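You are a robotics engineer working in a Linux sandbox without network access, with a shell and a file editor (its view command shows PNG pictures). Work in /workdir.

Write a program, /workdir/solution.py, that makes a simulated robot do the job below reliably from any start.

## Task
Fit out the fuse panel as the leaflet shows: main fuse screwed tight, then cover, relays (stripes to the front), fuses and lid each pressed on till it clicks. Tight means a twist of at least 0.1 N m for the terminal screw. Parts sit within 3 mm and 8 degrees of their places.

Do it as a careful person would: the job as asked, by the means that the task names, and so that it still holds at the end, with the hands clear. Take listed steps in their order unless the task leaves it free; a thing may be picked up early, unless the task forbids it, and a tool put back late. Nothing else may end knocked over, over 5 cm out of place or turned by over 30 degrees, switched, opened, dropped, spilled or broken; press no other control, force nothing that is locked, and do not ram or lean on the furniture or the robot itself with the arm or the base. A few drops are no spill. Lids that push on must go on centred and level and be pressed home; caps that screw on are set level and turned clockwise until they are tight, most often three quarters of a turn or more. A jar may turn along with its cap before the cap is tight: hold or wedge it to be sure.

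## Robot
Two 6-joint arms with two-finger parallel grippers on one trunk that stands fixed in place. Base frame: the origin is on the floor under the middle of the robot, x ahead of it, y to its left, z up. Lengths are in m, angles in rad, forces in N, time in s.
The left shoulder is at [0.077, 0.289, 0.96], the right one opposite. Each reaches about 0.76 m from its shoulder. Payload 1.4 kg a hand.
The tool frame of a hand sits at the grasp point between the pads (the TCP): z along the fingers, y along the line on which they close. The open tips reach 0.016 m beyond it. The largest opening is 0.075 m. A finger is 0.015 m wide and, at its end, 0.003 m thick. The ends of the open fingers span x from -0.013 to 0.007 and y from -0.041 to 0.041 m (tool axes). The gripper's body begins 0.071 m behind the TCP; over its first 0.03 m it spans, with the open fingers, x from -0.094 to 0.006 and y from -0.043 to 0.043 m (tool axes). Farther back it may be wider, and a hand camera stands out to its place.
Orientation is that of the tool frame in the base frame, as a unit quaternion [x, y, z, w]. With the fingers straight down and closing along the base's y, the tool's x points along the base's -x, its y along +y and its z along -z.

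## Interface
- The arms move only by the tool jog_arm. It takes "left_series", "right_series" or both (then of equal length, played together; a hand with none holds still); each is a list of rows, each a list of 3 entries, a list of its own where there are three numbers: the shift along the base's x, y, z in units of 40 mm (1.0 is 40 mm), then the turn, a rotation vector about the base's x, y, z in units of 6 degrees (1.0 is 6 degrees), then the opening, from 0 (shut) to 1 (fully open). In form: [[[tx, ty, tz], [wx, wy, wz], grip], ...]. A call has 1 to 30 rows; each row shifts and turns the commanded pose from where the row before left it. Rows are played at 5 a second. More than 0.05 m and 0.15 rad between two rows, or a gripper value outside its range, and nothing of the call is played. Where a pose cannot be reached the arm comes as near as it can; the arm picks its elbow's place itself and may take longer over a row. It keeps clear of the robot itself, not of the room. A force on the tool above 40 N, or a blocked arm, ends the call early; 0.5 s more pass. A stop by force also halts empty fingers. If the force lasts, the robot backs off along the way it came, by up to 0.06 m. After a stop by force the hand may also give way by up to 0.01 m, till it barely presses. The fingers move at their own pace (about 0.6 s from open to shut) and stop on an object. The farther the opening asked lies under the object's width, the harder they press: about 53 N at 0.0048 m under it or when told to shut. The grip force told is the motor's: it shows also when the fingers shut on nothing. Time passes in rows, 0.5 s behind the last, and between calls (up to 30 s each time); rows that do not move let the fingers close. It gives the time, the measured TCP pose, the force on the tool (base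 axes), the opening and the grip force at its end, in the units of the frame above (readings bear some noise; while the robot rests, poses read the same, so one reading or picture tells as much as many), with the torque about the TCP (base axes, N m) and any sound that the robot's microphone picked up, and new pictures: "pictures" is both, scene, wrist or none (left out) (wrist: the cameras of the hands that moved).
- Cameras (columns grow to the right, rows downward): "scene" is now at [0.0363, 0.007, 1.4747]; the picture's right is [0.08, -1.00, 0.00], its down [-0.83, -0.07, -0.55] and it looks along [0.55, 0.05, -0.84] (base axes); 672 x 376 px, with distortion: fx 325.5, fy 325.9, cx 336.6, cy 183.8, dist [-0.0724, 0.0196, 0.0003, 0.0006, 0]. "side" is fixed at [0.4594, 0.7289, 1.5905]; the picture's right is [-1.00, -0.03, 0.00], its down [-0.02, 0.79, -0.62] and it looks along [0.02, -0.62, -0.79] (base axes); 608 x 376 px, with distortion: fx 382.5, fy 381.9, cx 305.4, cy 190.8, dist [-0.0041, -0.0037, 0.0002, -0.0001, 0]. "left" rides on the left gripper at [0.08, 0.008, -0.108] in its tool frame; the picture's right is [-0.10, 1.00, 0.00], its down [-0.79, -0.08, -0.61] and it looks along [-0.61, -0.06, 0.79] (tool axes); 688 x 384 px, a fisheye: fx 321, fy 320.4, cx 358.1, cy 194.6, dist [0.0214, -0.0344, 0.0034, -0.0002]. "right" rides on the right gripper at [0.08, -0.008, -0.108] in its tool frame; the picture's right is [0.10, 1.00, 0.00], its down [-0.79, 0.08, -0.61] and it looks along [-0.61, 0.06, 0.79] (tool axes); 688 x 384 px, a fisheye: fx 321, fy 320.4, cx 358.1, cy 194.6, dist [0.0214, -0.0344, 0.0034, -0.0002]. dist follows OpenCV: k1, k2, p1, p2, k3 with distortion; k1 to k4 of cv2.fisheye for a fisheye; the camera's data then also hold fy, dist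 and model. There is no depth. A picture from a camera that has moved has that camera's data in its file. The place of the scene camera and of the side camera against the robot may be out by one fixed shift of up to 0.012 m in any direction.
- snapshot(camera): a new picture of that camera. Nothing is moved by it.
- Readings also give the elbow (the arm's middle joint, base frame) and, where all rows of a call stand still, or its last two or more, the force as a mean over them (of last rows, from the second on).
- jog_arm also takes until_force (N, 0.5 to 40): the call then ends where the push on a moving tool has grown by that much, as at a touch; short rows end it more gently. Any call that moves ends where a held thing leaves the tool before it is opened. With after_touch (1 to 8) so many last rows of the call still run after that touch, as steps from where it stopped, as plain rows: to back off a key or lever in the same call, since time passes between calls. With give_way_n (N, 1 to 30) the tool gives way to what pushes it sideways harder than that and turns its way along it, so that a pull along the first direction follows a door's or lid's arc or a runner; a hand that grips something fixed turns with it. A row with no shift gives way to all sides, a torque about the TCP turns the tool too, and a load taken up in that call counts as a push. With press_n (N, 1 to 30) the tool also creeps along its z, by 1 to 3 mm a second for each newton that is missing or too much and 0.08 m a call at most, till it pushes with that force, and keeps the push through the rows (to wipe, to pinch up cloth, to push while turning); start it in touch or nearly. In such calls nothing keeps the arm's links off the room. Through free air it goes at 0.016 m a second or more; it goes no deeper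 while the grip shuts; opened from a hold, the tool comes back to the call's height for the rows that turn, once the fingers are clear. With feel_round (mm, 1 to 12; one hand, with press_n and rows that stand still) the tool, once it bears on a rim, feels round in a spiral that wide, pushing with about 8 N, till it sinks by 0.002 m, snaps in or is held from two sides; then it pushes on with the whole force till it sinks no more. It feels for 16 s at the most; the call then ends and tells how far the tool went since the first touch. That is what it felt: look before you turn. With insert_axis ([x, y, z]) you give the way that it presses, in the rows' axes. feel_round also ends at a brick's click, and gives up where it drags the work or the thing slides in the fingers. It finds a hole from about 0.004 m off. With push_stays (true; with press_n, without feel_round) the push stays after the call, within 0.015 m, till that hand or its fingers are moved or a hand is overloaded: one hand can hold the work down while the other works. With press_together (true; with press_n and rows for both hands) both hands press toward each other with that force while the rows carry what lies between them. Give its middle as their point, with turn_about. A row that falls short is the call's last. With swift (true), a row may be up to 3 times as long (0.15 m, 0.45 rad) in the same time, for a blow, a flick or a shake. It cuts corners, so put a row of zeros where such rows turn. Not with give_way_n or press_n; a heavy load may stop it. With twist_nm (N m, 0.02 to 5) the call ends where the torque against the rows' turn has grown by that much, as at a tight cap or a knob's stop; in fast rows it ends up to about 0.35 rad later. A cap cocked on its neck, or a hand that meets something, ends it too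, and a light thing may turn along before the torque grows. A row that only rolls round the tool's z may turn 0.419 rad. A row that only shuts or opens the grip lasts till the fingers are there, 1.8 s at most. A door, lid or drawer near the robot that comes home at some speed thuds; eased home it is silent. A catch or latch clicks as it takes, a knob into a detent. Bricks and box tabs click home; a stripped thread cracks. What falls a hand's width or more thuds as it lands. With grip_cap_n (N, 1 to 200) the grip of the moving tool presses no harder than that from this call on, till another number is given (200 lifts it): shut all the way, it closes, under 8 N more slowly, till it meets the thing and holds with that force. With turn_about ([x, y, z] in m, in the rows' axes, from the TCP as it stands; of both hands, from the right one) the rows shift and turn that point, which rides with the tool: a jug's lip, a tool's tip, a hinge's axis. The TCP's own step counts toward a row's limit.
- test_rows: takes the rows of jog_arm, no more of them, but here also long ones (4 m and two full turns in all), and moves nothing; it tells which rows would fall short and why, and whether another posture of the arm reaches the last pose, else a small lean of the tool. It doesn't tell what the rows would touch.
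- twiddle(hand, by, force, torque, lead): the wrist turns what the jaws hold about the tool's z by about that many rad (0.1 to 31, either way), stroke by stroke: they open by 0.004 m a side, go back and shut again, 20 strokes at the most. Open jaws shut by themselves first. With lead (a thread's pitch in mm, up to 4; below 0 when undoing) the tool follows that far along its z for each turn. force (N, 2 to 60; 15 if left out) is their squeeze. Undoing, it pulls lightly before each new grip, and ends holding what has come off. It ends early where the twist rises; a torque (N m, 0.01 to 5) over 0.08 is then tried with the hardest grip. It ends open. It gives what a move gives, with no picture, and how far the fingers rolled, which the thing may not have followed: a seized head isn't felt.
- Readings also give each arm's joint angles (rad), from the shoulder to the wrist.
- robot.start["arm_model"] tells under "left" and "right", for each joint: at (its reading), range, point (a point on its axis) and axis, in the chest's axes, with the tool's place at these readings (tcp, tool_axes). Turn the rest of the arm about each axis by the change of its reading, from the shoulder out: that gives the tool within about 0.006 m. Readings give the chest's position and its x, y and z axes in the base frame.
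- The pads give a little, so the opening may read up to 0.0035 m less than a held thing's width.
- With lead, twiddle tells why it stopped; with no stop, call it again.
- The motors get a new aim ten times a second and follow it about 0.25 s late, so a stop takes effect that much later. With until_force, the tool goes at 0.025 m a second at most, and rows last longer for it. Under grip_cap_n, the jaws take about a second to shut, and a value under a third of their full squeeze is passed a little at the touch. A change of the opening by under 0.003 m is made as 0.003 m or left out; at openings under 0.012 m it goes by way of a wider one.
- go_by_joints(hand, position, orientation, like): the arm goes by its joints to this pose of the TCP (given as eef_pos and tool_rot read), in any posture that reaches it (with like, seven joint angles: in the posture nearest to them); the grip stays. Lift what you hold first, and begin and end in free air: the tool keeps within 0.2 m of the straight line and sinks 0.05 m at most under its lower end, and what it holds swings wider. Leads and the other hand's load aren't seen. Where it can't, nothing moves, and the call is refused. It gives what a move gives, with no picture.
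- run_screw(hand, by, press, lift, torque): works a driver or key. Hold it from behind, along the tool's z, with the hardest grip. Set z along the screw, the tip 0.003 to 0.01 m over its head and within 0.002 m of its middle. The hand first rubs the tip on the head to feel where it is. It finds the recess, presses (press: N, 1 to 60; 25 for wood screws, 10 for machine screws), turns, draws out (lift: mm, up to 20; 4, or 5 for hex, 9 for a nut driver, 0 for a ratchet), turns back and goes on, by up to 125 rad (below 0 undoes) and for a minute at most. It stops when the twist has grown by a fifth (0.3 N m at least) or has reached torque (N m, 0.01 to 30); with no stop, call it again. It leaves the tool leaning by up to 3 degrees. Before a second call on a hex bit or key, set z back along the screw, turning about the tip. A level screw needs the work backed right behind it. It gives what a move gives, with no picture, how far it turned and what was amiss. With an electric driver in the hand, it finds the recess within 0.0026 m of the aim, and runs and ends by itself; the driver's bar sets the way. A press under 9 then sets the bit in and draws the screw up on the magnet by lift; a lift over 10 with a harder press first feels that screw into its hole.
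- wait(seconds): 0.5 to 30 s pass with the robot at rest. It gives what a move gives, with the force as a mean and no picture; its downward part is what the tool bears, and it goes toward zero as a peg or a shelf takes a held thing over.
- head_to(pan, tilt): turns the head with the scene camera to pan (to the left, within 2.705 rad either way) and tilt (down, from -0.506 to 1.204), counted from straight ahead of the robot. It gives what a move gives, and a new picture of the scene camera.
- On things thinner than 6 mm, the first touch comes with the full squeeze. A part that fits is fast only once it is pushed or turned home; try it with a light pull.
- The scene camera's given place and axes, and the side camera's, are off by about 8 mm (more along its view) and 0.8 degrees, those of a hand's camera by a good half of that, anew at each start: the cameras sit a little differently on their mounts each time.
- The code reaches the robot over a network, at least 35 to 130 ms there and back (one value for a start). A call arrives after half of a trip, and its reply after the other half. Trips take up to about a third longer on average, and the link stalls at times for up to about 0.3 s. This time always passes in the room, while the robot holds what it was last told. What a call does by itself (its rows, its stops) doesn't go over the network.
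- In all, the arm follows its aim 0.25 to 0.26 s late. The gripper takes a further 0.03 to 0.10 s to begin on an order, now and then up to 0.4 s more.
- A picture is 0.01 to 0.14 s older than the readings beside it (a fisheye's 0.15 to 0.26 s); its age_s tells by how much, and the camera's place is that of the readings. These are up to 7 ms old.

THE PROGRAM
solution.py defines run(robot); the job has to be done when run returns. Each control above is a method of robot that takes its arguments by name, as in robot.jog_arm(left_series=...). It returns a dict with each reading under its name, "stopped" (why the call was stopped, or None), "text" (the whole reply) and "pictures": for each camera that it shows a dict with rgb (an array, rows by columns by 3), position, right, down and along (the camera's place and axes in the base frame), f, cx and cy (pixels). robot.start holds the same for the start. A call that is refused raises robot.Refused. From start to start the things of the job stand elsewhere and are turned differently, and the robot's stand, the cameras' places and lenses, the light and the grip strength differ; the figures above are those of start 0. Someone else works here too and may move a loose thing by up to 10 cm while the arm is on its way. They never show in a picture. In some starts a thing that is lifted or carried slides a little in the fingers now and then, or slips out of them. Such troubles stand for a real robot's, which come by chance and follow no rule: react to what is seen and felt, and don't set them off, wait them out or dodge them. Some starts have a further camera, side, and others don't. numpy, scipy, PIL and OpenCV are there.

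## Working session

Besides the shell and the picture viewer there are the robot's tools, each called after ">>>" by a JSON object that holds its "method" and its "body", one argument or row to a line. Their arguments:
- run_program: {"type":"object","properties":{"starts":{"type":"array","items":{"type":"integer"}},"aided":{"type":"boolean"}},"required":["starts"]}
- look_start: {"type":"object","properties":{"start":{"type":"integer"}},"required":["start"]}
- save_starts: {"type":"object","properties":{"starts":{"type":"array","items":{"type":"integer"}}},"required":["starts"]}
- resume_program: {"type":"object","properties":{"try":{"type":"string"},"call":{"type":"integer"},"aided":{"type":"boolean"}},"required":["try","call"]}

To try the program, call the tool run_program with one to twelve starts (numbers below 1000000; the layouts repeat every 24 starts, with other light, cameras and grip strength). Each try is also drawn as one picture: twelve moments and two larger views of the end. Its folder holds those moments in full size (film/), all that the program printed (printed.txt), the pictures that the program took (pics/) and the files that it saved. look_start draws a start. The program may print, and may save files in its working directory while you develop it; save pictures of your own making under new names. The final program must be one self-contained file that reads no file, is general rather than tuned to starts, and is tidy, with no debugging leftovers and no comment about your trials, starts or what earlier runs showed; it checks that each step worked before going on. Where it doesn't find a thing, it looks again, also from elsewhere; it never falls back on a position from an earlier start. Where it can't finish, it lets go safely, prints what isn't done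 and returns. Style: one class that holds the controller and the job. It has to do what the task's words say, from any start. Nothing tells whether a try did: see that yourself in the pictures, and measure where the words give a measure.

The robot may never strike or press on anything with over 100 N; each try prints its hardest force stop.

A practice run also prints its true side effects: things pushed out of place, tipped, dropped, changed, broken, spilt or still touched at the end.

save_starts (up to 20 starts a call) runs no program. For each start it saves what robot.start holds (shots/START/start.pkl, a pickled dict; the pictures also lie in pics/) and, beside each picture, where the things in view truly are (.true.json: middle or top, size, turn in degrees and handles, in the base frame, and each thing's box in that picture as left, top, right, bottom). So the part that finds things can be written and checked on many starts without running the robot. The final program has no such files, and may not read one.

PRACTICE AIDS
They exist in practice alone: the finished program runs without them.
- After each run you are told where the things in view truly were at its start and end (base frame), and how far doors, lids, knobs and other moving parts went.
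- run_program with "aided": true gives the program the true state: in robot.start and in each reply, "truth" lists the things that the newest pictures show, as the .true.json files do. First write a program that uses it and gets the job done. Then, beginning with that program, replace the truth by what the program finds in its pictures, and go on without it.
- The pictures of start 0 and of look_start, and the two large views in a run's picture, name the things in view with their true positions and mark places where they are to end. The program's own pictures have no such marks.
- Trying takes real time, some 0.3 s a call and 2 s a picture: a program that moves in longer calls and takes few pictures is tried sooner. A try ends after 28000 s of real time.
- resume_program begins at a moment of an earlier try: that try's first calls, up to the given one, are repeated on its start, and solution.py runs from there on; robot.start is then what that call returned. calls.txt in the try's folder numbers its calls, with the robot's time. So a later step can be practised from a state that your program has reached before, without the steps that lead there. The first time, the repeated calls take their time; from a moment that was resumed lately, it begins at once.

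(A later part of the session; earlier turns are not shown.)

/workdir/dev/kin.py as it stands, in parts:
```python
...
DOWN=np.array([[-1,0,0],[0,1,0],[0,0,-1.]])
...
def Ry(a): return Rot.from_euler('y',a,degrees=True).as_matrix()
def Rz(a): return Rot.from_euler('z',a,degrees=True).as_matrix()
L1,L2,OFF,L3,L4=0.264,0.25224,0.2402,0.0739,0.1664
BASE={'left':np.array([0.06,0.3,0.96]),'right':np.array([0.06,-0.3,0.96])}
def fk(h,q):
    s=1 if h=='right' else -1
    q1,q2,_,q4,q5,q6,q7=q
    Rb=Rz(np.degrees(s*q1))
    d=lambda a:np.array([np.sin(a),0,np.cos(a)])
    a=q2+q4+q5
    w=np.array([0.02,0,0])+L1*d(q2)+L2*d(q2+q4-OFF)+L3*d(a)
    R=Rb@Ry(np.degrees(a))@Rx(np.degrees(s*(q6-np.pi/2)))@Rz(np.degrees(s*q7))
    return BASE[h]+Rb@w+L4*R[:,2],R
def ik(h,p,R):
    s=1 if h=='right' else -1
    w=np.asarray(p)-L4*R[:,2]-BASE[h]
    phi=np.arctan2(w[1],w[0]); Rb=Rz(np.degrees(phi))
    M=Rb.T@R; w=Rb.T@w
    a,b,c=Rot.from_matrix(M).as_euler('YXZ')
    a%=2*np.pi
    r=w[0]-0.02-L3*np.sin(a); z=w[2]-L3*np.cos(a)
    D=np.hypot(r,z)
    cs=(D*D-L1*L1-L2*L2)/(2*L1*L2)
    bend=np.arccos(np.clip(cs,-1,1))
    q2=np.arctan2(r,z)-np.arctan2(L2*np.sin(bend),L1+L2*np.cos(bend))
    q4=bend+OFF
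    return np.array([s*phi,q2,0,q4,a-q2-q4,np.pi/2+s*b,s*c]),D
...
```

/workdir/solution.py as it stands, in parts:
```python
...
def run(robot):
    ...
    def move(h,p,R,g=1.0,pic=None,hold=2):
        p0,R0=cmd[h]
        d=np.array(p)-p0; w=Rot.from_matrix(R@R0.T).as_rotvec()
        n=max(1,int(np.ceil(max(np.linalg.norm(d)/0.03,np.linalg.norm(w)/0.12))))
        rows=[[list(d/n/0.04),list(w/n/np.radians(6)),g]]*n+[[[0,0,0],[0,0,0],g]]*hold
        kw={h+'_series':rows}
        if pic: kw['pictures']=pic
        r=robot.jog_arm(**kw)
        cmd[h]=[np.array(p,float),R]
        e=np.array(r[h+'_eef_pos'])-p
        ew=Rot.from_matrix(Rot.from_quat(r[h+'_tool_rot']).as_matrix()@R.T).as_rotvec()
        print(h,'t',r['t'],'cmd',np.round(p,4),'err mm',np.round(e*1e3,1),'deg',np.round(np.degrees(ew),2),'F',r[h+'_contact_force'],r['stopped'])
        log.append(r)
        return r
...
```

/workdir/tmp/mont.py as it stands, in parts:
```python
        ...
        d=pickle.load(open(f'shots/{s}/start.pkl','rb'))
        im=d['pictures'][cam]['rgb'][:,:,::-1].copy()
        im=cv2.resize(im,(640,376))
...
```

View /workdir/tmp/o0.png

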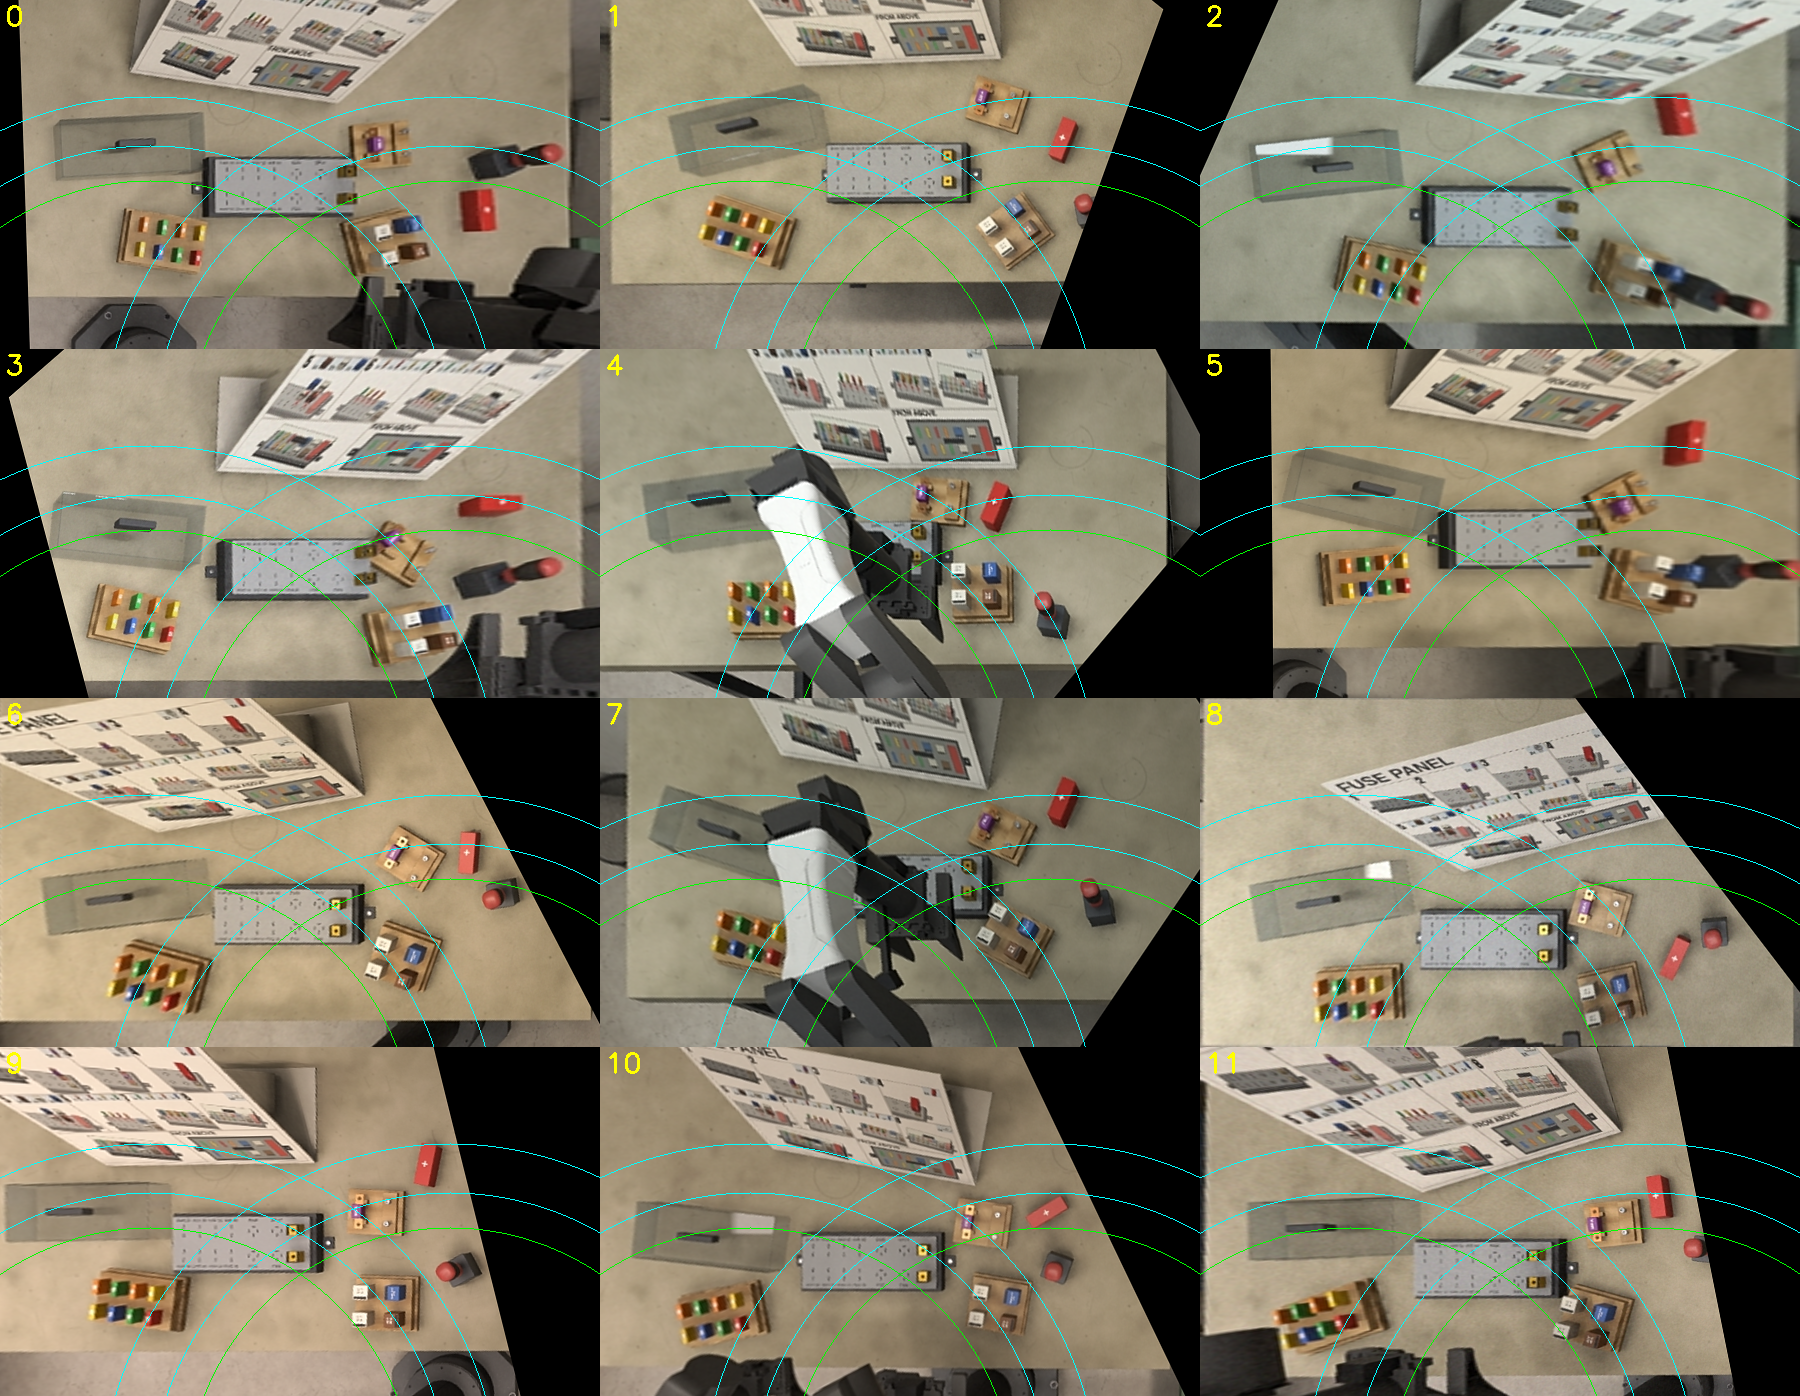

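View /workdir/tmp/o1.png

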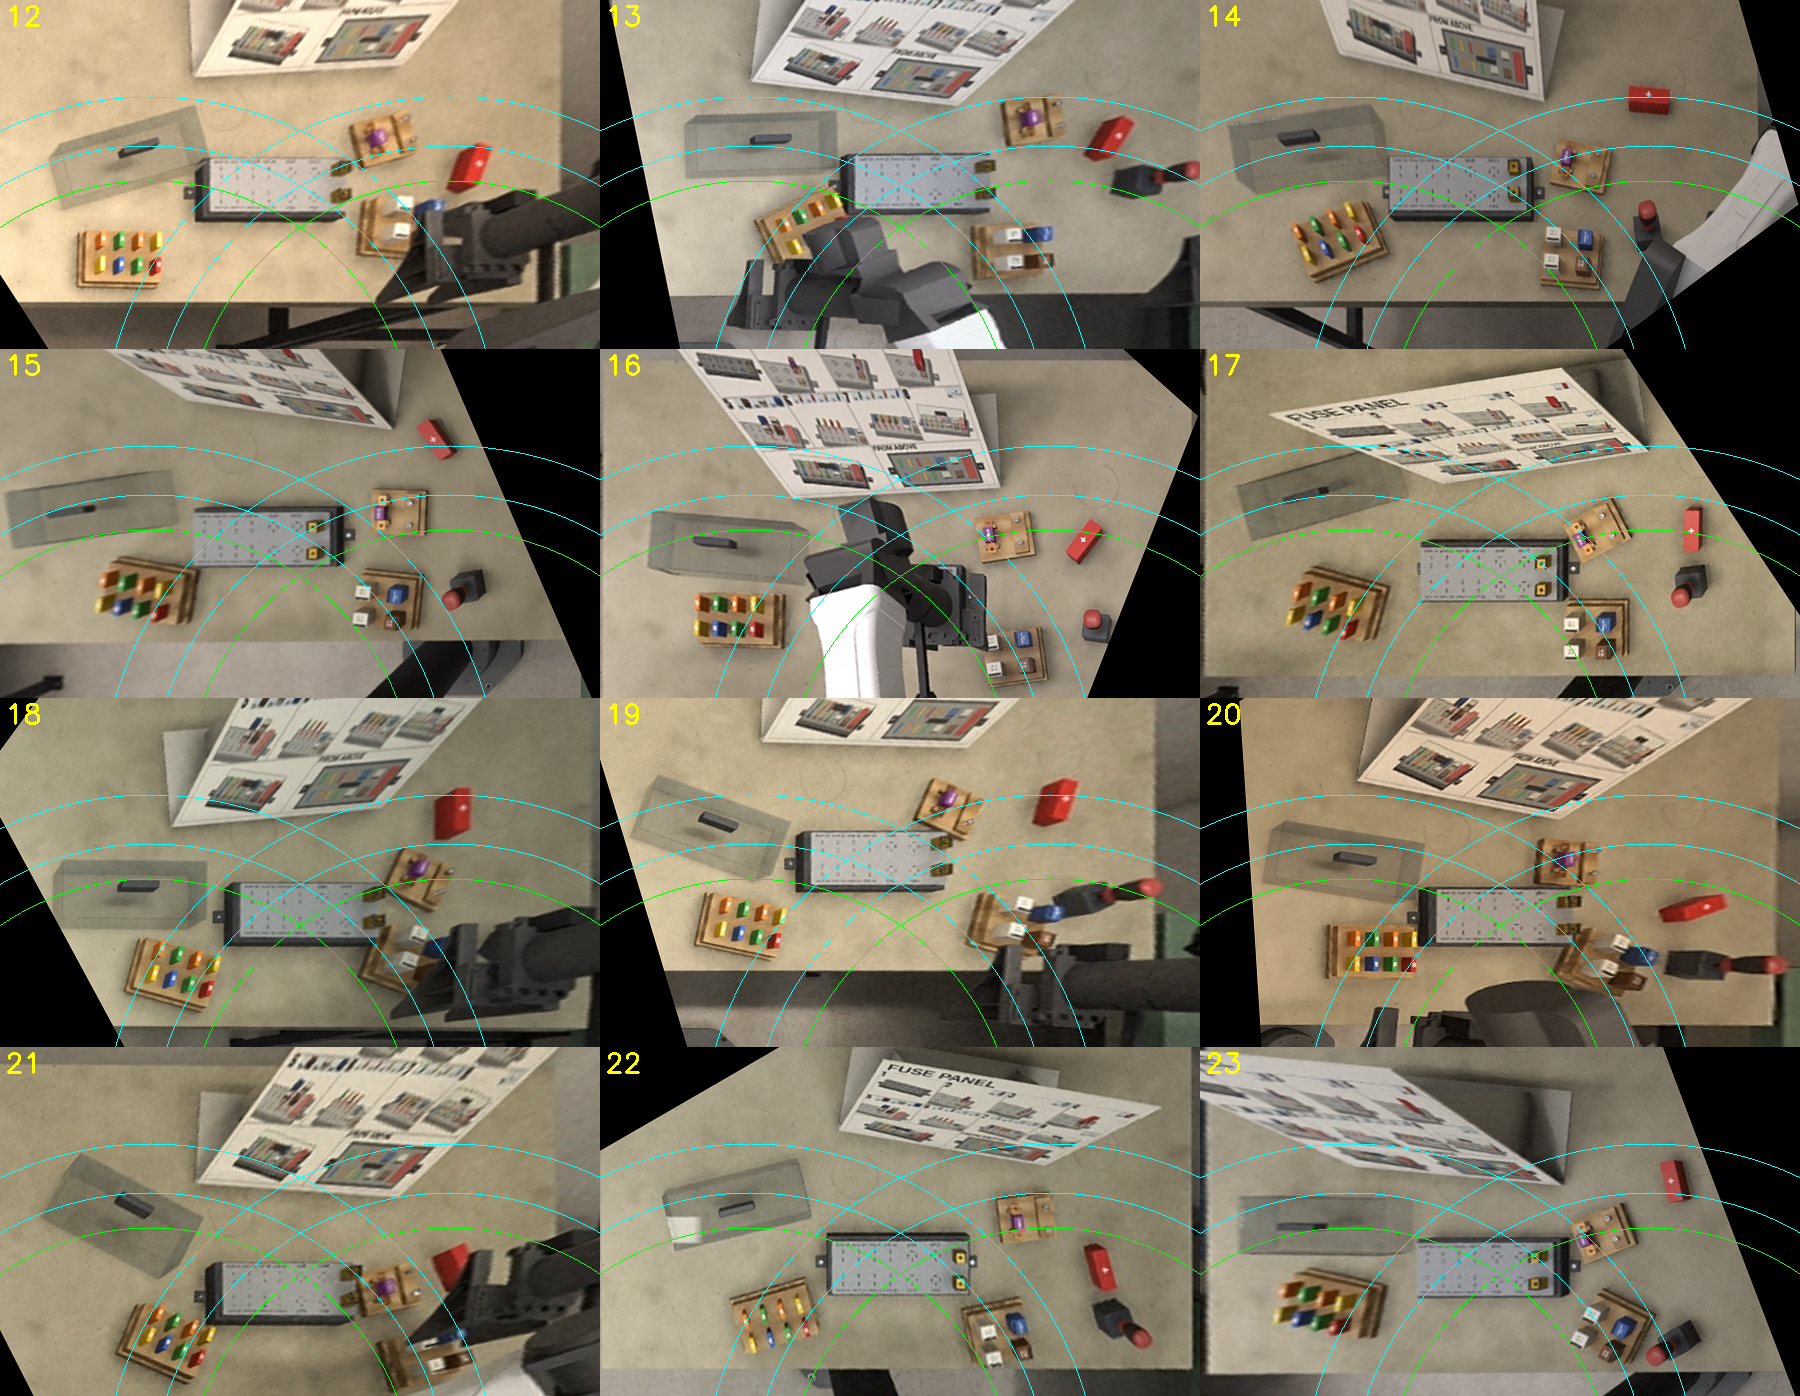

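```bash
cd /workdir; python3 - <<'E'
s=open('dev/kin.py').read()
s=s.replace("return BASE[h]+Rb@w+L4*R[:,2],R","return BASE[h]+Rb@w+L4*R[:,2]+0.0442*R[:,0],R")
s=s.replace("w=np.asarray(p)-L4*R[:,2]-BASE[h]","w=np.asarray(p)-L4*R[:,2]-0.0442*R[:,0]-BASE[h]")
s+='''
LO=np.array([-2.58,-1.53,-1,0.45,-1.46,0.1,-2.0]); HI=np.array([3.0,2.0,1,3.0,1.46,3.04,2.0])
def ok(h,p,R):
    q,D=ik(h,p,R)
    return D<0.513 and np.all(q>=LO) and np.all(q<=HI)
def pose(yaw,tilt): return Rz(yaw)@Ry(-tilt)@DOWN
'''
open('dev/kin.py','w').write(s)
E
cat > tmp/t1.py <<'E'
import sys; sys.path.insert(0,'/workdir/dev')
from kin import *
import pickle
L=pickle.load(open('runs/004_start1/log.pkl','rb'))
for r in L[::3]:
  for h in('right',):
    p,R=fk(h,r[h+'_joint angles']); R0=Rot.from_quat(r[h+'_tool_rot']).as_matrix()
    print(h,np.round((p-r[h+'_eef_pos'])*1e3,1),np.round(np.degrees(Rot.from_matrix(R@R0.T).as_rotvec()),2),np.round(ik(h,r[h+'_eef_pos'],R0)[0]-r[h+'_joint angles'],3))
for name,p in [('post far s19',(0.665,-0.065,0.785)),('post far s1',(0.64,-0.09,0.785)),('post typ',(0.57,-0.07,0.785)),('post near',(0.43,-0.08,0.785)),('screw',(0.766,-0.226,0.775)),('mf',(0.762,-0.164,0.775)),('mf19',(0.734,-0.082,0.775)),('cover',(0.758,-0.28,0.77))]:
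    print(name)
    for t in range(0,91,10):
        ys=[y for y in range(-120,160,5) if ok('right',p,pose(y,t))]
        if ys: print('   tilt',t,'yaw',ys[0],ys[-1], len(ys)*5)
E
python3 tmp/t1.py
```

```text
right [ 0.1 -0.3 -0.3] [ 0.04 -0.    0.01] [ 0.001  0.001  0.    -0.003  0.002  0.001  0.001]
right [-0.4 -0.3 -0.2] [-0.03  0.09 -0.  ] [ 0.     0.001  0.    -0.002 -0.     0.     0.   ]
right [-0.4 -0.3  0. ] [ 0.05  0.03 -0.11] [ 0.     0.009  0.    -0.017  0.008  0.001 -0.002]
right [-0.3 -0.1 -0.3] [-0.02  0.01 -0.01] [-0.     0.017  0.    -0.035  0.018 -0.    -0.   ]
right [0.2 0.5 0.1] [-0.01 -0.07 -0.05] [-0.001 -0.001  0.     0.002 -0.    -0.001 -0.002]
right [-0.3 -0.3  0.2] [-0.11  0.02 -0.01] [ 0.     0.002  0.    -0.003  0.001 -0.002 -0.   ]
right [-0.7  0.2  0.2] [ 0.04 -0.03  0.06] [ 0.001  0.003  0.    -0.002 -0.     0.001  0.002]
right [ 0.  -0.1  0.2] [-0.03 -0.05 -0.03] [ 0.    -0.     0.     0.001 -0.     0.001 -0.   ]
post far s19
   tilt 40 yaw 10 30 25
   tilt 50 yaw -20 60 85
   tilt 60 yaw -30 70 105
   tilt 70 yaw -35 75 115
   tilt 80 yaw -40 80 125
   tilt 90 yaw -40 80 125
post far s1
   tilt 40 yaw -20 60 85
   tilt 50 yaw -35 75 115
   tilt 60 yaw -40 80 125
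   tilt 70 yaw -40 80 125
   tilt 80 yaw -45 85 135
   tilt 90 yaw -45 85 135
post typ
   tilt 20 yaw -15 60 80
   tilt 30 yaw -40 90 135
   tilt 40 yaw -45 95 145
   tilt 50 yaw -45 95 145
   tilt 60 yaw -50 95 150
   tilt 70 yaw -45 95 145
   tilt 80 yaw -45 95 145
   tilt 90 yaw -40 90 75
post near
   tilt 0 yaw -85 150 240
   tilt 10 yaw -85 145 235
   tilt 20 yaw -80 140 225
   tilt 30 yaw -75 135 215
   tilt 40 yaw -65 130 200
   tilt 50 yaw -60 120 185
   tilt 60 yaw -55 115 175
   tilt 70 yaw -45 110 160
   tilt 80 yaw -40 100 75
screw
   tilt 60 yaw -10 20 35
   tilt 70 yaw -25 35 65
   tilt 80 yaw -30 40 75
   tilt 90 yaw -30 40 75
mf
   tilt 60 yaw 0 20 25
   tilt 70 yaw -15 40 60
   tilt 80 yaw -25 45 75
   tilt 90 yaw -20 45 70
mf19
   tilt 60 yaw 0 35 40
   tilt 70 yaw -15 50 70
   tilt 80 yaw -20 55 80
   tilt 90 yaw -20 55 80
cover
   tilt 60 yaw -25 25 55
   tilt 70 yaw -35 40 80
   tilt 80 yaw -40 45 90
   tilt 90 yaw -40 40 85
```

```bash
cd /workdir; cat > tmp/t2.py <<'E'
import sys; sys.path.insert(0,'/workdir/dev')
from kin import *
for name,p in [('post far s19',(0.665,-0.065,0.785)),('post typ',(0.57,-0.07,0.785)),('screw',(0.766,-0.226,0.775)),('screw typ',(0.63,-0.23,0.775))]:
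    print(name)
    print('      '+''.join('|' if y%90==0 else ' ' for y in range(-180,180,5)))
    for t in range(-90,91,10):
        print('%4d  '%t+''.join('#' if ok('right',p,pose(y,t)) else '.' for y in range(-180,180,5)))
E
python3 tmp/t2.py
cat > dev/arm.py <<'E'
import numpy as np, pickle
from kin import *
class Ctl:
    def __init__(s,robot):
        s.robot=robot; s.r=robot.start; s.log=[]
        s.cmd={h:[np.array(s.r[h+'_eef_pos']),Rot.from_quat(s.r[h+'_tool_rot']).as_matrix()] for h in('left','right')}
        s.g={'left':1.0,'right':1.0}
    def meas(s,h): return np.array(s.r[h+'_eef_pos']),Rot.from_quat(s.r[h+'_tool_rot']).as_matrix()
    def move(s,h,p=None,R=None,g=None,pic=None,hold=2,step=0.03,wstep=0.12,tag='',**kw):
        p0,R0=s.cmd[h]
        p=p0 if p is None else np.array(p,float); R=R0 if R is None else R
        if g is not None: s.g[h]=g
        g=s.g[h]
        d=p-p0; w=Rot.from_matrix(R@R0.T).as_rotvec()
        n=max(1,int(np.ceil(max(np.linalg.norm(d)/step,np.linalg.norm(w)/wstep))))
        bad=[i for i in range(1,n+1) if not ok(h,p0+d*i/n,Rot.from_rotvec(w*i/n).as_matrix()@R0)]
        if bad: print('  !! not ok rows',bad,'of',n)
        rows=[[list(d/n/0.04),list(w/n/np.radians(6)),g]]*n+[[[0,0,0],[0,0,0],g]]*hold
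        while rows:
            k={h+'_series':rows[:30]}; rows=rows[30:]
            if pic and not rows: k['pictures']=pic
            r=s.r=s.robot.jog_arm(**k,**kw)
        s.cmd[h]=[p,R]
        s.rep(h,tag)
        return r
    def rep(s,h,tag=''):
        r=s.r; p,R=s.cmd[h]; pm,Rm=s.meas(h)
        extra=[l for l in r['text'].split('\n') if not l.startswith(('left_','right_','chest','head','t:','truth')) and 'joints allow' not in l]
        print(len(s.log),tag,h,'t',r['t'],'cmd',np.round(p,4),'err mm',np.round((pm-p)*1e3,1),'deg',np.round(np.degrees(Rot.from_matrix(Rm@R.T).as_rotvec()),2),'F',r.get(h+'_mean force',r[h+'_contact_force']),'op',r[h+'_opening'],r[h+'_finger_force'],r['stopped'] or '',extra or '')
        s.log.append(dict(r,cmd=(p.copy(),R.copy()),hand=h,tag=tag))
    def save(s): pickle.dump(s.log,open('log.pkl','wb'))
E
cat > tmp/t3.py <<'E'
import sys; sys.path.insert(0,'/workdir/dev')
from kin import *
import json,glob,pickle
for s in (16,8,21):
    T={}
    for f in glob.glob(f'shots/{s}/pics/*.true.json'):
        for x in json.load(open(f))['things']: T[(x['name'],tuple(x['centre']))]=x
    for k,x in T.items(): print(s,k,x['yaw'])
E
python3 tmp/t3.py | grep ^16
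```

```text
post far s19
      |                 |                 |                 |                 
 -90  ........................................................................
 -80  ........................................................................
 -70  ........................................................................
 -60  ........................................................................
 -50  ........................................................................
 -40  ........................................................................
 -30  ........................................................................
 -20  ........................................................................
 -10  ........................................................................
   0  ........................................................................
  10  ........................................................................
  20  ........................................................................
  30  ........................................................................
  40  ......................................#####.............................
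  50  ................................#################.......................
  60  ..............................#####################.....................
  70  .............................#######################....................
  80  ............................#########################...................
  90  ............................#########################...................
post typ
      |                 |                 |                 |                 
 -90  ........................................................................
 -80  ...................#...........................................#........
 -70  ..................##...........................................##.......
 -60  .................###...........................................##.......
 -50  .................###...........................................###......
 -40  .................###...........................................###......
 -30  .................###...........................................###......
 -20  .................###...........................................###......
 -10  .................##.............................................##......
   0  ........................................................................
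  10  ........................................................................
  20  .................................################.......................
  30  ............................###########################.................
  40  ...........................#############################................
  50  ...........................#############################................
  60  ..........................##############################................
  70  ...........................#############################................
  80  ...........................#############################................
  90  ............................#######............########.................
screw
      |                 |                 |                 |                 
 -90  ........................................................................
 -80  ........................................................................
 -70  ........................................................................
 -60  ........................................................................
 -50  ........................................................................
 -40  ........................................................................
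 -30  ........................................................................
 -20  ........................................................................
 -10  ........................................................................
   0  ........................................................................
  10  ........................................................................
  20  ........................................................................
  30  ........................................................................
  40  ........................................................................
  50  ........................................................................
  60  ..................................#######...............................
  70  ...............................#############............................
  80  ..............................###############...........................
  90  ..............................###############...........................
screw typ
      |                 |                 |                 |                 
 -90  ........................................................................
 -80  ........................................................................
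 -70  ...............#............................................#...........
 -60  ..............##............................................##..........
 -50  ..............##............................................##..........
 -40  .............###............................................##..........
 -30  .............##.............................................##..........
 -20  .............##..............................................#..........
 -10  ........................................................................
   0  ........................................................................
  10  ........................................................................
  20  ........................................................................
  30  ...........................######################.......................
  40  .........................##########################.....................
  50  ........................############################....................
  60  ........................############################....................
  70  ........................############################....................
  80  .......................#############################....................
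  90  ........................#########..........########.....................
16 ('main fuse', (0.581, -0.187, 0.763)) -81.0
16 ('green fuse', (0.44, 0.332, 0.771)) -91.0
16 ('yellow fuse', (0.393, 0.369, 0.771)) -91.0
16 ('red fuse', (0.391, 0.261, 0.771)) -91.0
16 ('orange fuse', (0.439, 0.296, 0.771)) -91.0
16 ('blue fuse', (0.392, 0.333, 0.771)) -91.0
16 ('orange fuse', (0.441, 0.368, 0.771)) -91.0
16 ('yellow fuse', (0.439, 0.26, 0.771)) -91.0
16 ('green fuse', (0.391, 0.297, 0.771)) -91.0
16 ('blue relay', (0.372, -0.259, 0.773)) -172.0
16 ('white relay', (0.312, -0.206, 0.773)) -82.0
16 ('white relay', (0.363, -0.199, 0.773)) -82.0
16 ('brown relay', (0.32, -0.266, 0.773)) 8.0
16 ('terminal screw', (0.611, -0.241, 0.76)) -81.0
16 ('terminal cover', (0.571, -0.374, 0.755)) 52.0
16 ('fuse panel lid', (0.555, 0.327, 0.772)) -95.0
```

```bash
cd /workdir; cat > solution.py <<'E'
import sys; sys.path.insert(0,'/workdir/dev')
from arm import *
def run(robot):
    c=Ctl(robot); m=c.move
    try:
        m('left',[0.3,0.42,0.97],DOWN)
        m('right',[0.40,-0.15,0.92],DOWN,pic='both')
        m('right'); m('right')
        m('right',[0.46,-0.06,0.84],DOWN,pic='both')
        m('right',[0.46,-0.06,0.81],DOWN,pic='wrist')
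        m('right',g=0,pic='both',hold=5)
        m('right',g=0.3,pic='wrist',hold=5)
        m('right',g=1,hold=5)
        m('right',[0.46,0.0,0.81],pose(0,10),pic='wrist')
        m('right',[0.46,0.07,0.81],pose(0,20),pic='wrist')
        m('right',[0.46,0.0,0.9],pose(0,20),pic='wrist')
        for y,z in [(0.08,0.86),(-0.08,0.86),(-0.08,0.95),(0.08,0.95)]:
            m('right',[0.6,y,z],pose(0,45),pic='both' if z>0.9 else 'wrist')
        m('right',[0.55,-0.2,0.9],pose(0,20))
        m('right',[0.59,-0.21,0.81],pose(0,25),pic='wrist')
        m('right',[0.57,-0.3,0.9],pose(0,20))
        m('right',[0.57,-0.37,0.82],pose(0,20),pic='wrist')
        m('right',[0.43,-0.39,0.9],pose(0,0),pic='wrist')
        m('right',[0.34,-0.23,0.9],pose(0,0))
        m('right',[0.34,-0.23,0.83],pose(0,0),pic='wrist')
        m('right',[0.34,-0.23,0.9],pose(0,0))
        m('left',[0.415,0.315,0.83],DOWN,pic='both')
        m('left',[0.555,0.327,0.87],pose(0,20),pic='both')
    finally: c.save()
E
```

```text
(no output)
```

>>> {"method": "run_program", "body": {
  "starts": [16]
}}

```text
start 16: the program ran to its end; ended at 47 s after 26 calls; force stops 0; side effects: none; picture: runs/005_start16/film.png
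truly, at the start (base frame, m): main fuse middle [0.581, -0.187, 0.763], turned -81.0 degrees; green fuse middle [0.44, 0.332, 0.771], turned -91.0 degrees; yellow fuse middle [0.393, 0.369, 0.771], turned -91.0 degrees; red fuse middle [0.391, 0.261, 0.771], turned -91.0 degrees; orange fuse middle [0.439, 0.296, 0.771], turned -91.0 degrees; blue fuse middle [0.392, 0.333, 0.771], turned -91.0 degrees; orange fuse middle [0.441, 0.368, 0.771], turned -91.0 degrees; yellow fuse middle [0.439, 0.26, 0.771], turned -91.0 degrees; green fuse middle [0.391, 0.297, 0.771], turned -91.0 degrees; blue relay middle [0.372, -0.259, 0.773], turned -172.0 degrees; white relay middle [0.312, -0.206, 0.773], turned -82.0 degrees; white relay middle [0.363, -0.199, 0.773], turned -82.0 degrees; brown relay middle [0.32, -0.266, 0.773], turned 8.0 degrees; terminal screw middle [0.611, -0.241, 0.76], turned -81.0 degrees; terminal cover middle [0.571, -0.374, 0.755], turned 52.0 degrees; fuse panel lid middle [0.555, 0.327, 0.772], turned -95.0 degrees
truly, at the end (base frame, m): main fuse middle [0.581, -0.187, 0.763], turned -81.0 degrees; green fuse middle [0.44, 0.332, 0.771], turned -91.0 degrees; yellow fuse middle [0.393, 0.369, 0.771], turned -91.0 degrees; red fuse middle [0.391, 0.261, 0.771], turned -91.0 degrees; orange fuse middle [0.439, 0.296, 0.771], turned -91.0 degrees; blue fuse middle [0.392, 0.333, 0.771], turned -91.0 degrees; orange fuse middle [0.441, 0.368, 0.771], turned -91.0 degrees; yellow fuse middle [0.439, 0.26, 0.771], turned -91.0 degrees; green fuse middle [0.391, 0.297, 0.771], turned -91.0 degrees; blue relay middle [0.372, -0.259, 0.773], turned -172.0 degrees; white relay middle [0.312, -0.206, 0.773], turned -82.0 degrees; white relay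 middle [0.363, -0.199, 0.773], turned -82.0 degrees; brown relay middle [0.32, -0.266, 0.773], turned 8.0 degrees; terminal screw middle [0.568, -0.248, 0.76], turned -81.0 degrees; terminal screw middle [0.611, -0.241, 0.76], turned -81.0 degrees; terminal cover middle [0.571, -0.374, 0.755], turned 52.0 degrees
5] F [-2.28, -1.05, 0.2] op 0.0749 0.1  
10  right t 17.8 cmd [0.46 0.07 0.81] err mm [-0.7 -0.3 -2.2] deg [-0.13  0.3   0.09] F [-0.08, 0.04, 0.11] op 0.0749 0.1  
11  right t 19.6 cmd [0.46 0.   0.9 ] err mm [-0.3 -0.4 -0.4] deg [-0.09 -0.04 -0.13] F [2.85, 2.33, 0.29] op 0.0749 0.0  
  !! not ok rows [4, 5, 6] of 6
12  right t 21.1 cmd [0.6  0.08 0.86] err mm [-51.  -30.4   4.1] deg [-1.09  9.36 -0.08] F [0.9, 1.7, -0.2] op 0.0749 0.0  ['right hand out of reach, approached as far as the arm can: row 5 (row 5: the arm is stretched; short by 0.025 m and 0.07 rad)']
  !! not ok rows [1] of 6
13  right t 23.3 cmd [ 0.6  -0.08  0.86] err mm [-43.2 -26.   11.7] deg [-0.02  7.44 -0.26] F [-1.16, -0.62, -0.51] op 0.0749 0.0  
14  right t 24.9 cmd [ 0.6  -0.08  0.95] err mm [-45.  -25.2   8.7] deg [-0.32  7.91 -0.13] F [0.07, -0.06, -0.45] op 0.0749 0.0  
  !! not ok rows [3, 4, 5, 6] of 6
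15  right t 26.5 cmd [0.6  0.08 0.95] err mm [-49.4 -82.5   4.4] deg [-1.11  9.36  0.28] F [1.2, 1.3, -0.8] op 0.0749 0.0  ["right hand out of reach, approached as far as the arm can: row 5 (row 5: the arm can't take that pose from this posture; short by 0.028 m and 0.0 rad)"]
  !! not ok rows [1, 2, 3, 4] of 10
16  right t 29.5 cmd [ 0.55 -0.2   0.9 ] err mm [-44.4 -81.5   9.4] deg [-0.26  7.6  -0.51] F [-1.98, -0.1, -0.49] op 0.0749 0.1  
17  right t 31.3 cmd [ 0.59 -0.21  0.81] err mm [-45.7 -80.4  12.8] deg [-0.11  7.62 -0.02] F [0.17, 0.01, 0.72] op 0.0749 0.1  
18  right t 33.3 cmd [ 0.57 -0.3   0.9 ] err mm [-45.7 -81.4  10.7] deg [-0.05  7.83 -0.36] F [-2.82, 0.36, -0.3] op 0.0749 0.1  
19  right t 35.0 cmd [ 0.57 -0.37  0.82] err mm [-47.8 -82.1  13. ] deg [-0.05  7.94 -0.36] F [-0.21, 0.18, 0.18] op 0.0749 0.1  
20  right t 37.2 cmd [ 0.43 -0.39  0.9 ] err mm [-45.2 -80.4   9.3] deg [ 0.34  7.57 -0.46] F [1.73, -0.69, -0.03] op 0.0749 0.1  
21  right t 39.6 cmd [ 0.34 -0.23  0.9 ] err mm [-46.3 -82.4  11.9] deg [0.   7.8  0.11] F [0.56, 0.22, -0.09] op 0.0749 0.1  
22  right t 41.2 cmd [ 0.34 -0.23  0.83] err mm [-45.9 -80.6  12.2] deg [0.   7.68 0.11] F [-0.04, -0.44, 0.61] op 0.0749 0.0  
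23  right t 42.7 cmd [ 0.34 -0.23  0.9 ] err mm [-45.4 -80.4  11.1] deg [0.   7.68 0.  ] F [-0.05, 0.09, -0.37] op 0.0749 0.1  
24  left t 45.1 cmd [0.415 0.315 0.83 ] err mm [-0.7 -0.4 -1.3] deg [-0.11  0.11 -0.11] F [-1.45, 0.07, -0.04] op 0.0749 0.0  
25  left t 47.1 cmd [0.555 0.327 0.87 ] err mm [ 1.2 -1.7  0. ] deg [-0.04 -0.04  0.23] F [-3.03, -0.52, -0.07] op 0.0749 0.1
```

```bash
cd /workdir; d=$(ls -d runs/* | tail -1); cat $d/printed.txt | cut -c1-330; ls $d/pics | grep png | tr '\n' ' '
```

```text
0  left t 1.2 cmd [0.3  0.42 0.97] err mm [ 0.4  0.3 -0.8] deg [ 0.23  0.11 -0.11] F [-1.25, -0.35, -0.39] op 0.0749 0.1  
1  right t 3.0 cmd [ 0.4  -0.15  0.92] err mm [-0.7 -0.7 -0.4] deg [0.23 0.34 0.  ] F [-1.14, -0.49, -0.11] op 0.0749 0.0  
2  right t 4.2 cmd [ 0.4  -0.15  0.92] err mm [-0.7 -0.6 -0.4] deg [0.23 0.34 0.  ] F [-1.28, -0.6, -0.37] op 0.0749 0.0  
3  right t 5.3 cmd [ 0.4  -0.15  0.92] err mm [-0.6 -0.6 -0.5] deg [0.23 0.34 0.  ] F [-0.86, -0.85, 0.21] op 0.0749 0.0  
4  right t 7.3 cmd [ 0.46 -0.06  0.84] err mm [-1.7 -0.3  0.7] deg [0.11 0.34 0.  ] F [-1.79, -0.59, 0.37] op 0.0749 0.1  
5  right t 8.5 cmd [ 0.46 -0.06  0.81] err mm [0.5 0.3 2.2] deg [ 0.23  0.11 -0.11] F [-1.22, -0.41, 0.33] op 0.0749 0.0  
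6  right t 10.7 cmd [ 0.46 -0.06  0.81] err mm [ 0.4 -0.5  0.9] deg [ 0.    0.23 -0.11] F [-1.06, -0.59, 0.08] op 0.0 41.0  
7  right t 12.7 cmd [ 0.46 -0.06  0.81] err mm [ 0.3 -0.3  0.9] deg [0.   0.23 0.  ] F [-0.31, -0.17, 0.02] op 0.022 0.1  
8  right t 14.8 cmd [ 0.46 -0.06  0.81] err mm [ 0.  -0.9  0.4] deg [ 0.    0.23 -0.11] F [-0.31, 0.21, -0.1] op 0.0749 0.1  
9  right t 16.2 cmd [0.46 0.   0.81] err mm [0.3 0.1 2.3] deg [0.08 0.24 0.35] F [-2.28, -1.05, 0.2] op 0.0749 0.1  
10  right t 17.8 cmd [0.46 0.07 0.81] err mm [-0.7 -0.3 -2.2] deg [-0.13  0.3   0.09] F [-0.08, 0.04, 0.11] op 0.0749 0.1  
11  right t 19.6 cmd [0.46 0.   0.9 ] err mm [-0.3 -0.4 -0.4] deg [-0.09 -0.04 -0.13] F [2.85, 2.33, 0.29] op 0.0749 0.0  
  !! not ok rows [4, 5, 6] of 6
12  right t 21.1 cmd [0.6  0.08 0.86] err mm [-51.  -30.4   4.1] deg [-1.09  9.36 -0.08] F [0.9, 1.7, -0.2] op 0.0749 0.0  ['right hand out of reach, approached as far as the arm can: row 5 (row 5: the arm is stretched; short by 0.025 m and 0.07 rad)']
  !! not ok rows [1] of 6
13  right t 23.3 cmd [ 0.6  -0.08  0.86] err mm [-43.2 -26.   11.7] deg [-0.02  7.44 -0.26] F [-1.16, -0.62, -0.51] op 0.0749 0.0  
14  right t 24.9 cmd [ 0.6  -0.08  0.95] err mm [-45.  -25.2   8.7] deg [-0.32  7.91 -0.13] F [0.07, -0.06, -0.45] op 0.0749 0.0  
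  !! not ok rows [3, 4, 5, 6] of 6
15  right t 26.5 cmd [0.6  0.08 0.95] err mm [-49.4 -82.5   4.4] deg [-1.11  9.36  0.28] F [1.2, 1.3, -0.8] op 0.0749 0.0  ["right hand out of reach, approached as far as the arm can: row 5 (row 5: the arm can't take that pose from this posture; short by 0.028 m and 0.0 rad)"]
  !! not ok rows [1, 2, 3, 4] of 10
16  right t 29.5 cmd [ 0.55 -0.2   0.9 ] err mm [-44.4 -81.5   9.4] deg [-0.26  7.6  -0.51] F [-1.98, -0.1, -0.49] op 0.0749 0.1  
17  right t 31.3 cmd [ 0.59 -0.21  0.81] err mm [-45.7 -80.4  12.8] deg [-0.11  7.62 -0.02] F [0.17, 0.01, 0.72] op 0.0749 0.1  
18  right t 33.3 cmd [ 0.57 -0.3   0.9 ] err mm [-45.7 -81.4  10.7] deg [-0.05  7.83 -0.36] F [-2.82, 0.36, -0.3] op 0.0749 0.1  
19  right t 35.0 cmd [ 0.57 -0.37  0.82] err mm [-47.8 -82.1  13. ] deg [-0.05  7.94 -0.36] F [-0.21, 0.18, 0.18] op 0.0749 0.1  
20  right t 37.2 cmd [ 0.43 -0.39  0.9 ] err mm [-45.2 -80.4   9.3] deg [ 0.34  7.57 -0.46] F [1.73, -0.69, -0.03] op 0.0749 0.1  
21  right t 39.6 cmd [ 0.34 -0.23  0.9 ] err mm [-46.3 -82.4  11.9] deg [0.   7.8  0.11] F [0.56, 0.22, -0.09] op 0.0749 0.1  
22  right t 41.2 cmd [ 0.34 -0.23  0.83] err mm [-45.9 -80.6  12.2] deg [0.   7.68 0.11] F [-0.04, -0.44, 0.61] op 0.0749 0.0  
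23  right t 42.7 cmd [ 0.34 -0.23  0.9 ] err mm [-45.4 -80.4  11.1] deg [0.   7.68 0.  ] F [-0.05, 0.09, -0.37] op 0.0749 0.1  
24  left t 45.1 cmd [0.415 0.315 0.83 ] err mm [-0.7 -0.4 -1.3] deg [-0.11  0.11 -0.11] F [-1.45, 0.07, -0.04] op 0.0749 0.0  
25  left t 47.1 cmd [0.555 0.327 0.87 ] err mm [ 1.2 -1.7  0. ] deg [-0.04 -0.04  0.23] F [-3.03, -0.52, -0.07] op 0.0749 0.1  
000_left.png 000_right.png 000_scene.png 000_side.png 002_right.png 002_scene.png 005_right.png 005_scene.png 006_right.png 007_right.png 007_scene.png 008_right.png 010_right.png 012_right.png 013_right.png 014_right.png 015_right.png 017_right.png 017_scene.png 018_right.png 018_scene.png 020_right.png 023_right.png 024_right.png 027_right.png 029_left.png 029_scene.png 030_left.png 030_scene.png 
```

```bash
cd /workdir; cat > tmp/mm.py <<'E'
import sys, cv2, numpy as np
# usage: mm.py dir scale cols names...   (wrist pictures are turned upright)
d=sys.argv[1]; k=float(sys.argv[2]); cols=int(sys.argv[3]); ims=[]
for n in sys.argv[4:]:
    im=cv2.imread(f'{d}/pics/{n}.png')
    if 'left' in n or 'right' in n: im=im[::-1,::-1]
    im=cv2.resize(im,(int(688*k),int(384*k)),interpolation=cv2.INTER_CUBIC)
    cv2.putText(im,n,(5,20),0,0.6,(0,255,255),2); ims.append(im)
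while len(ims)%cols: ims.append(ims[0]*0)
cv2.imwrite('tmp/mm.png',np.vstack([np.hstack(ims[i:i+cols]) for i in range(0,len(ims),cols)]))
E
python3 tmp/mm.py runs/005_start16 1.4 2 005_right 006_right 007_right 008_right 010_right 012_right; cp tmp/mm.png tmp/a.png; python3 tmp/mm.py runs/005_start16 1.4 2 014_right 015_right 017_right 020_right 029_left 030_left
```

```text
(no output)
```

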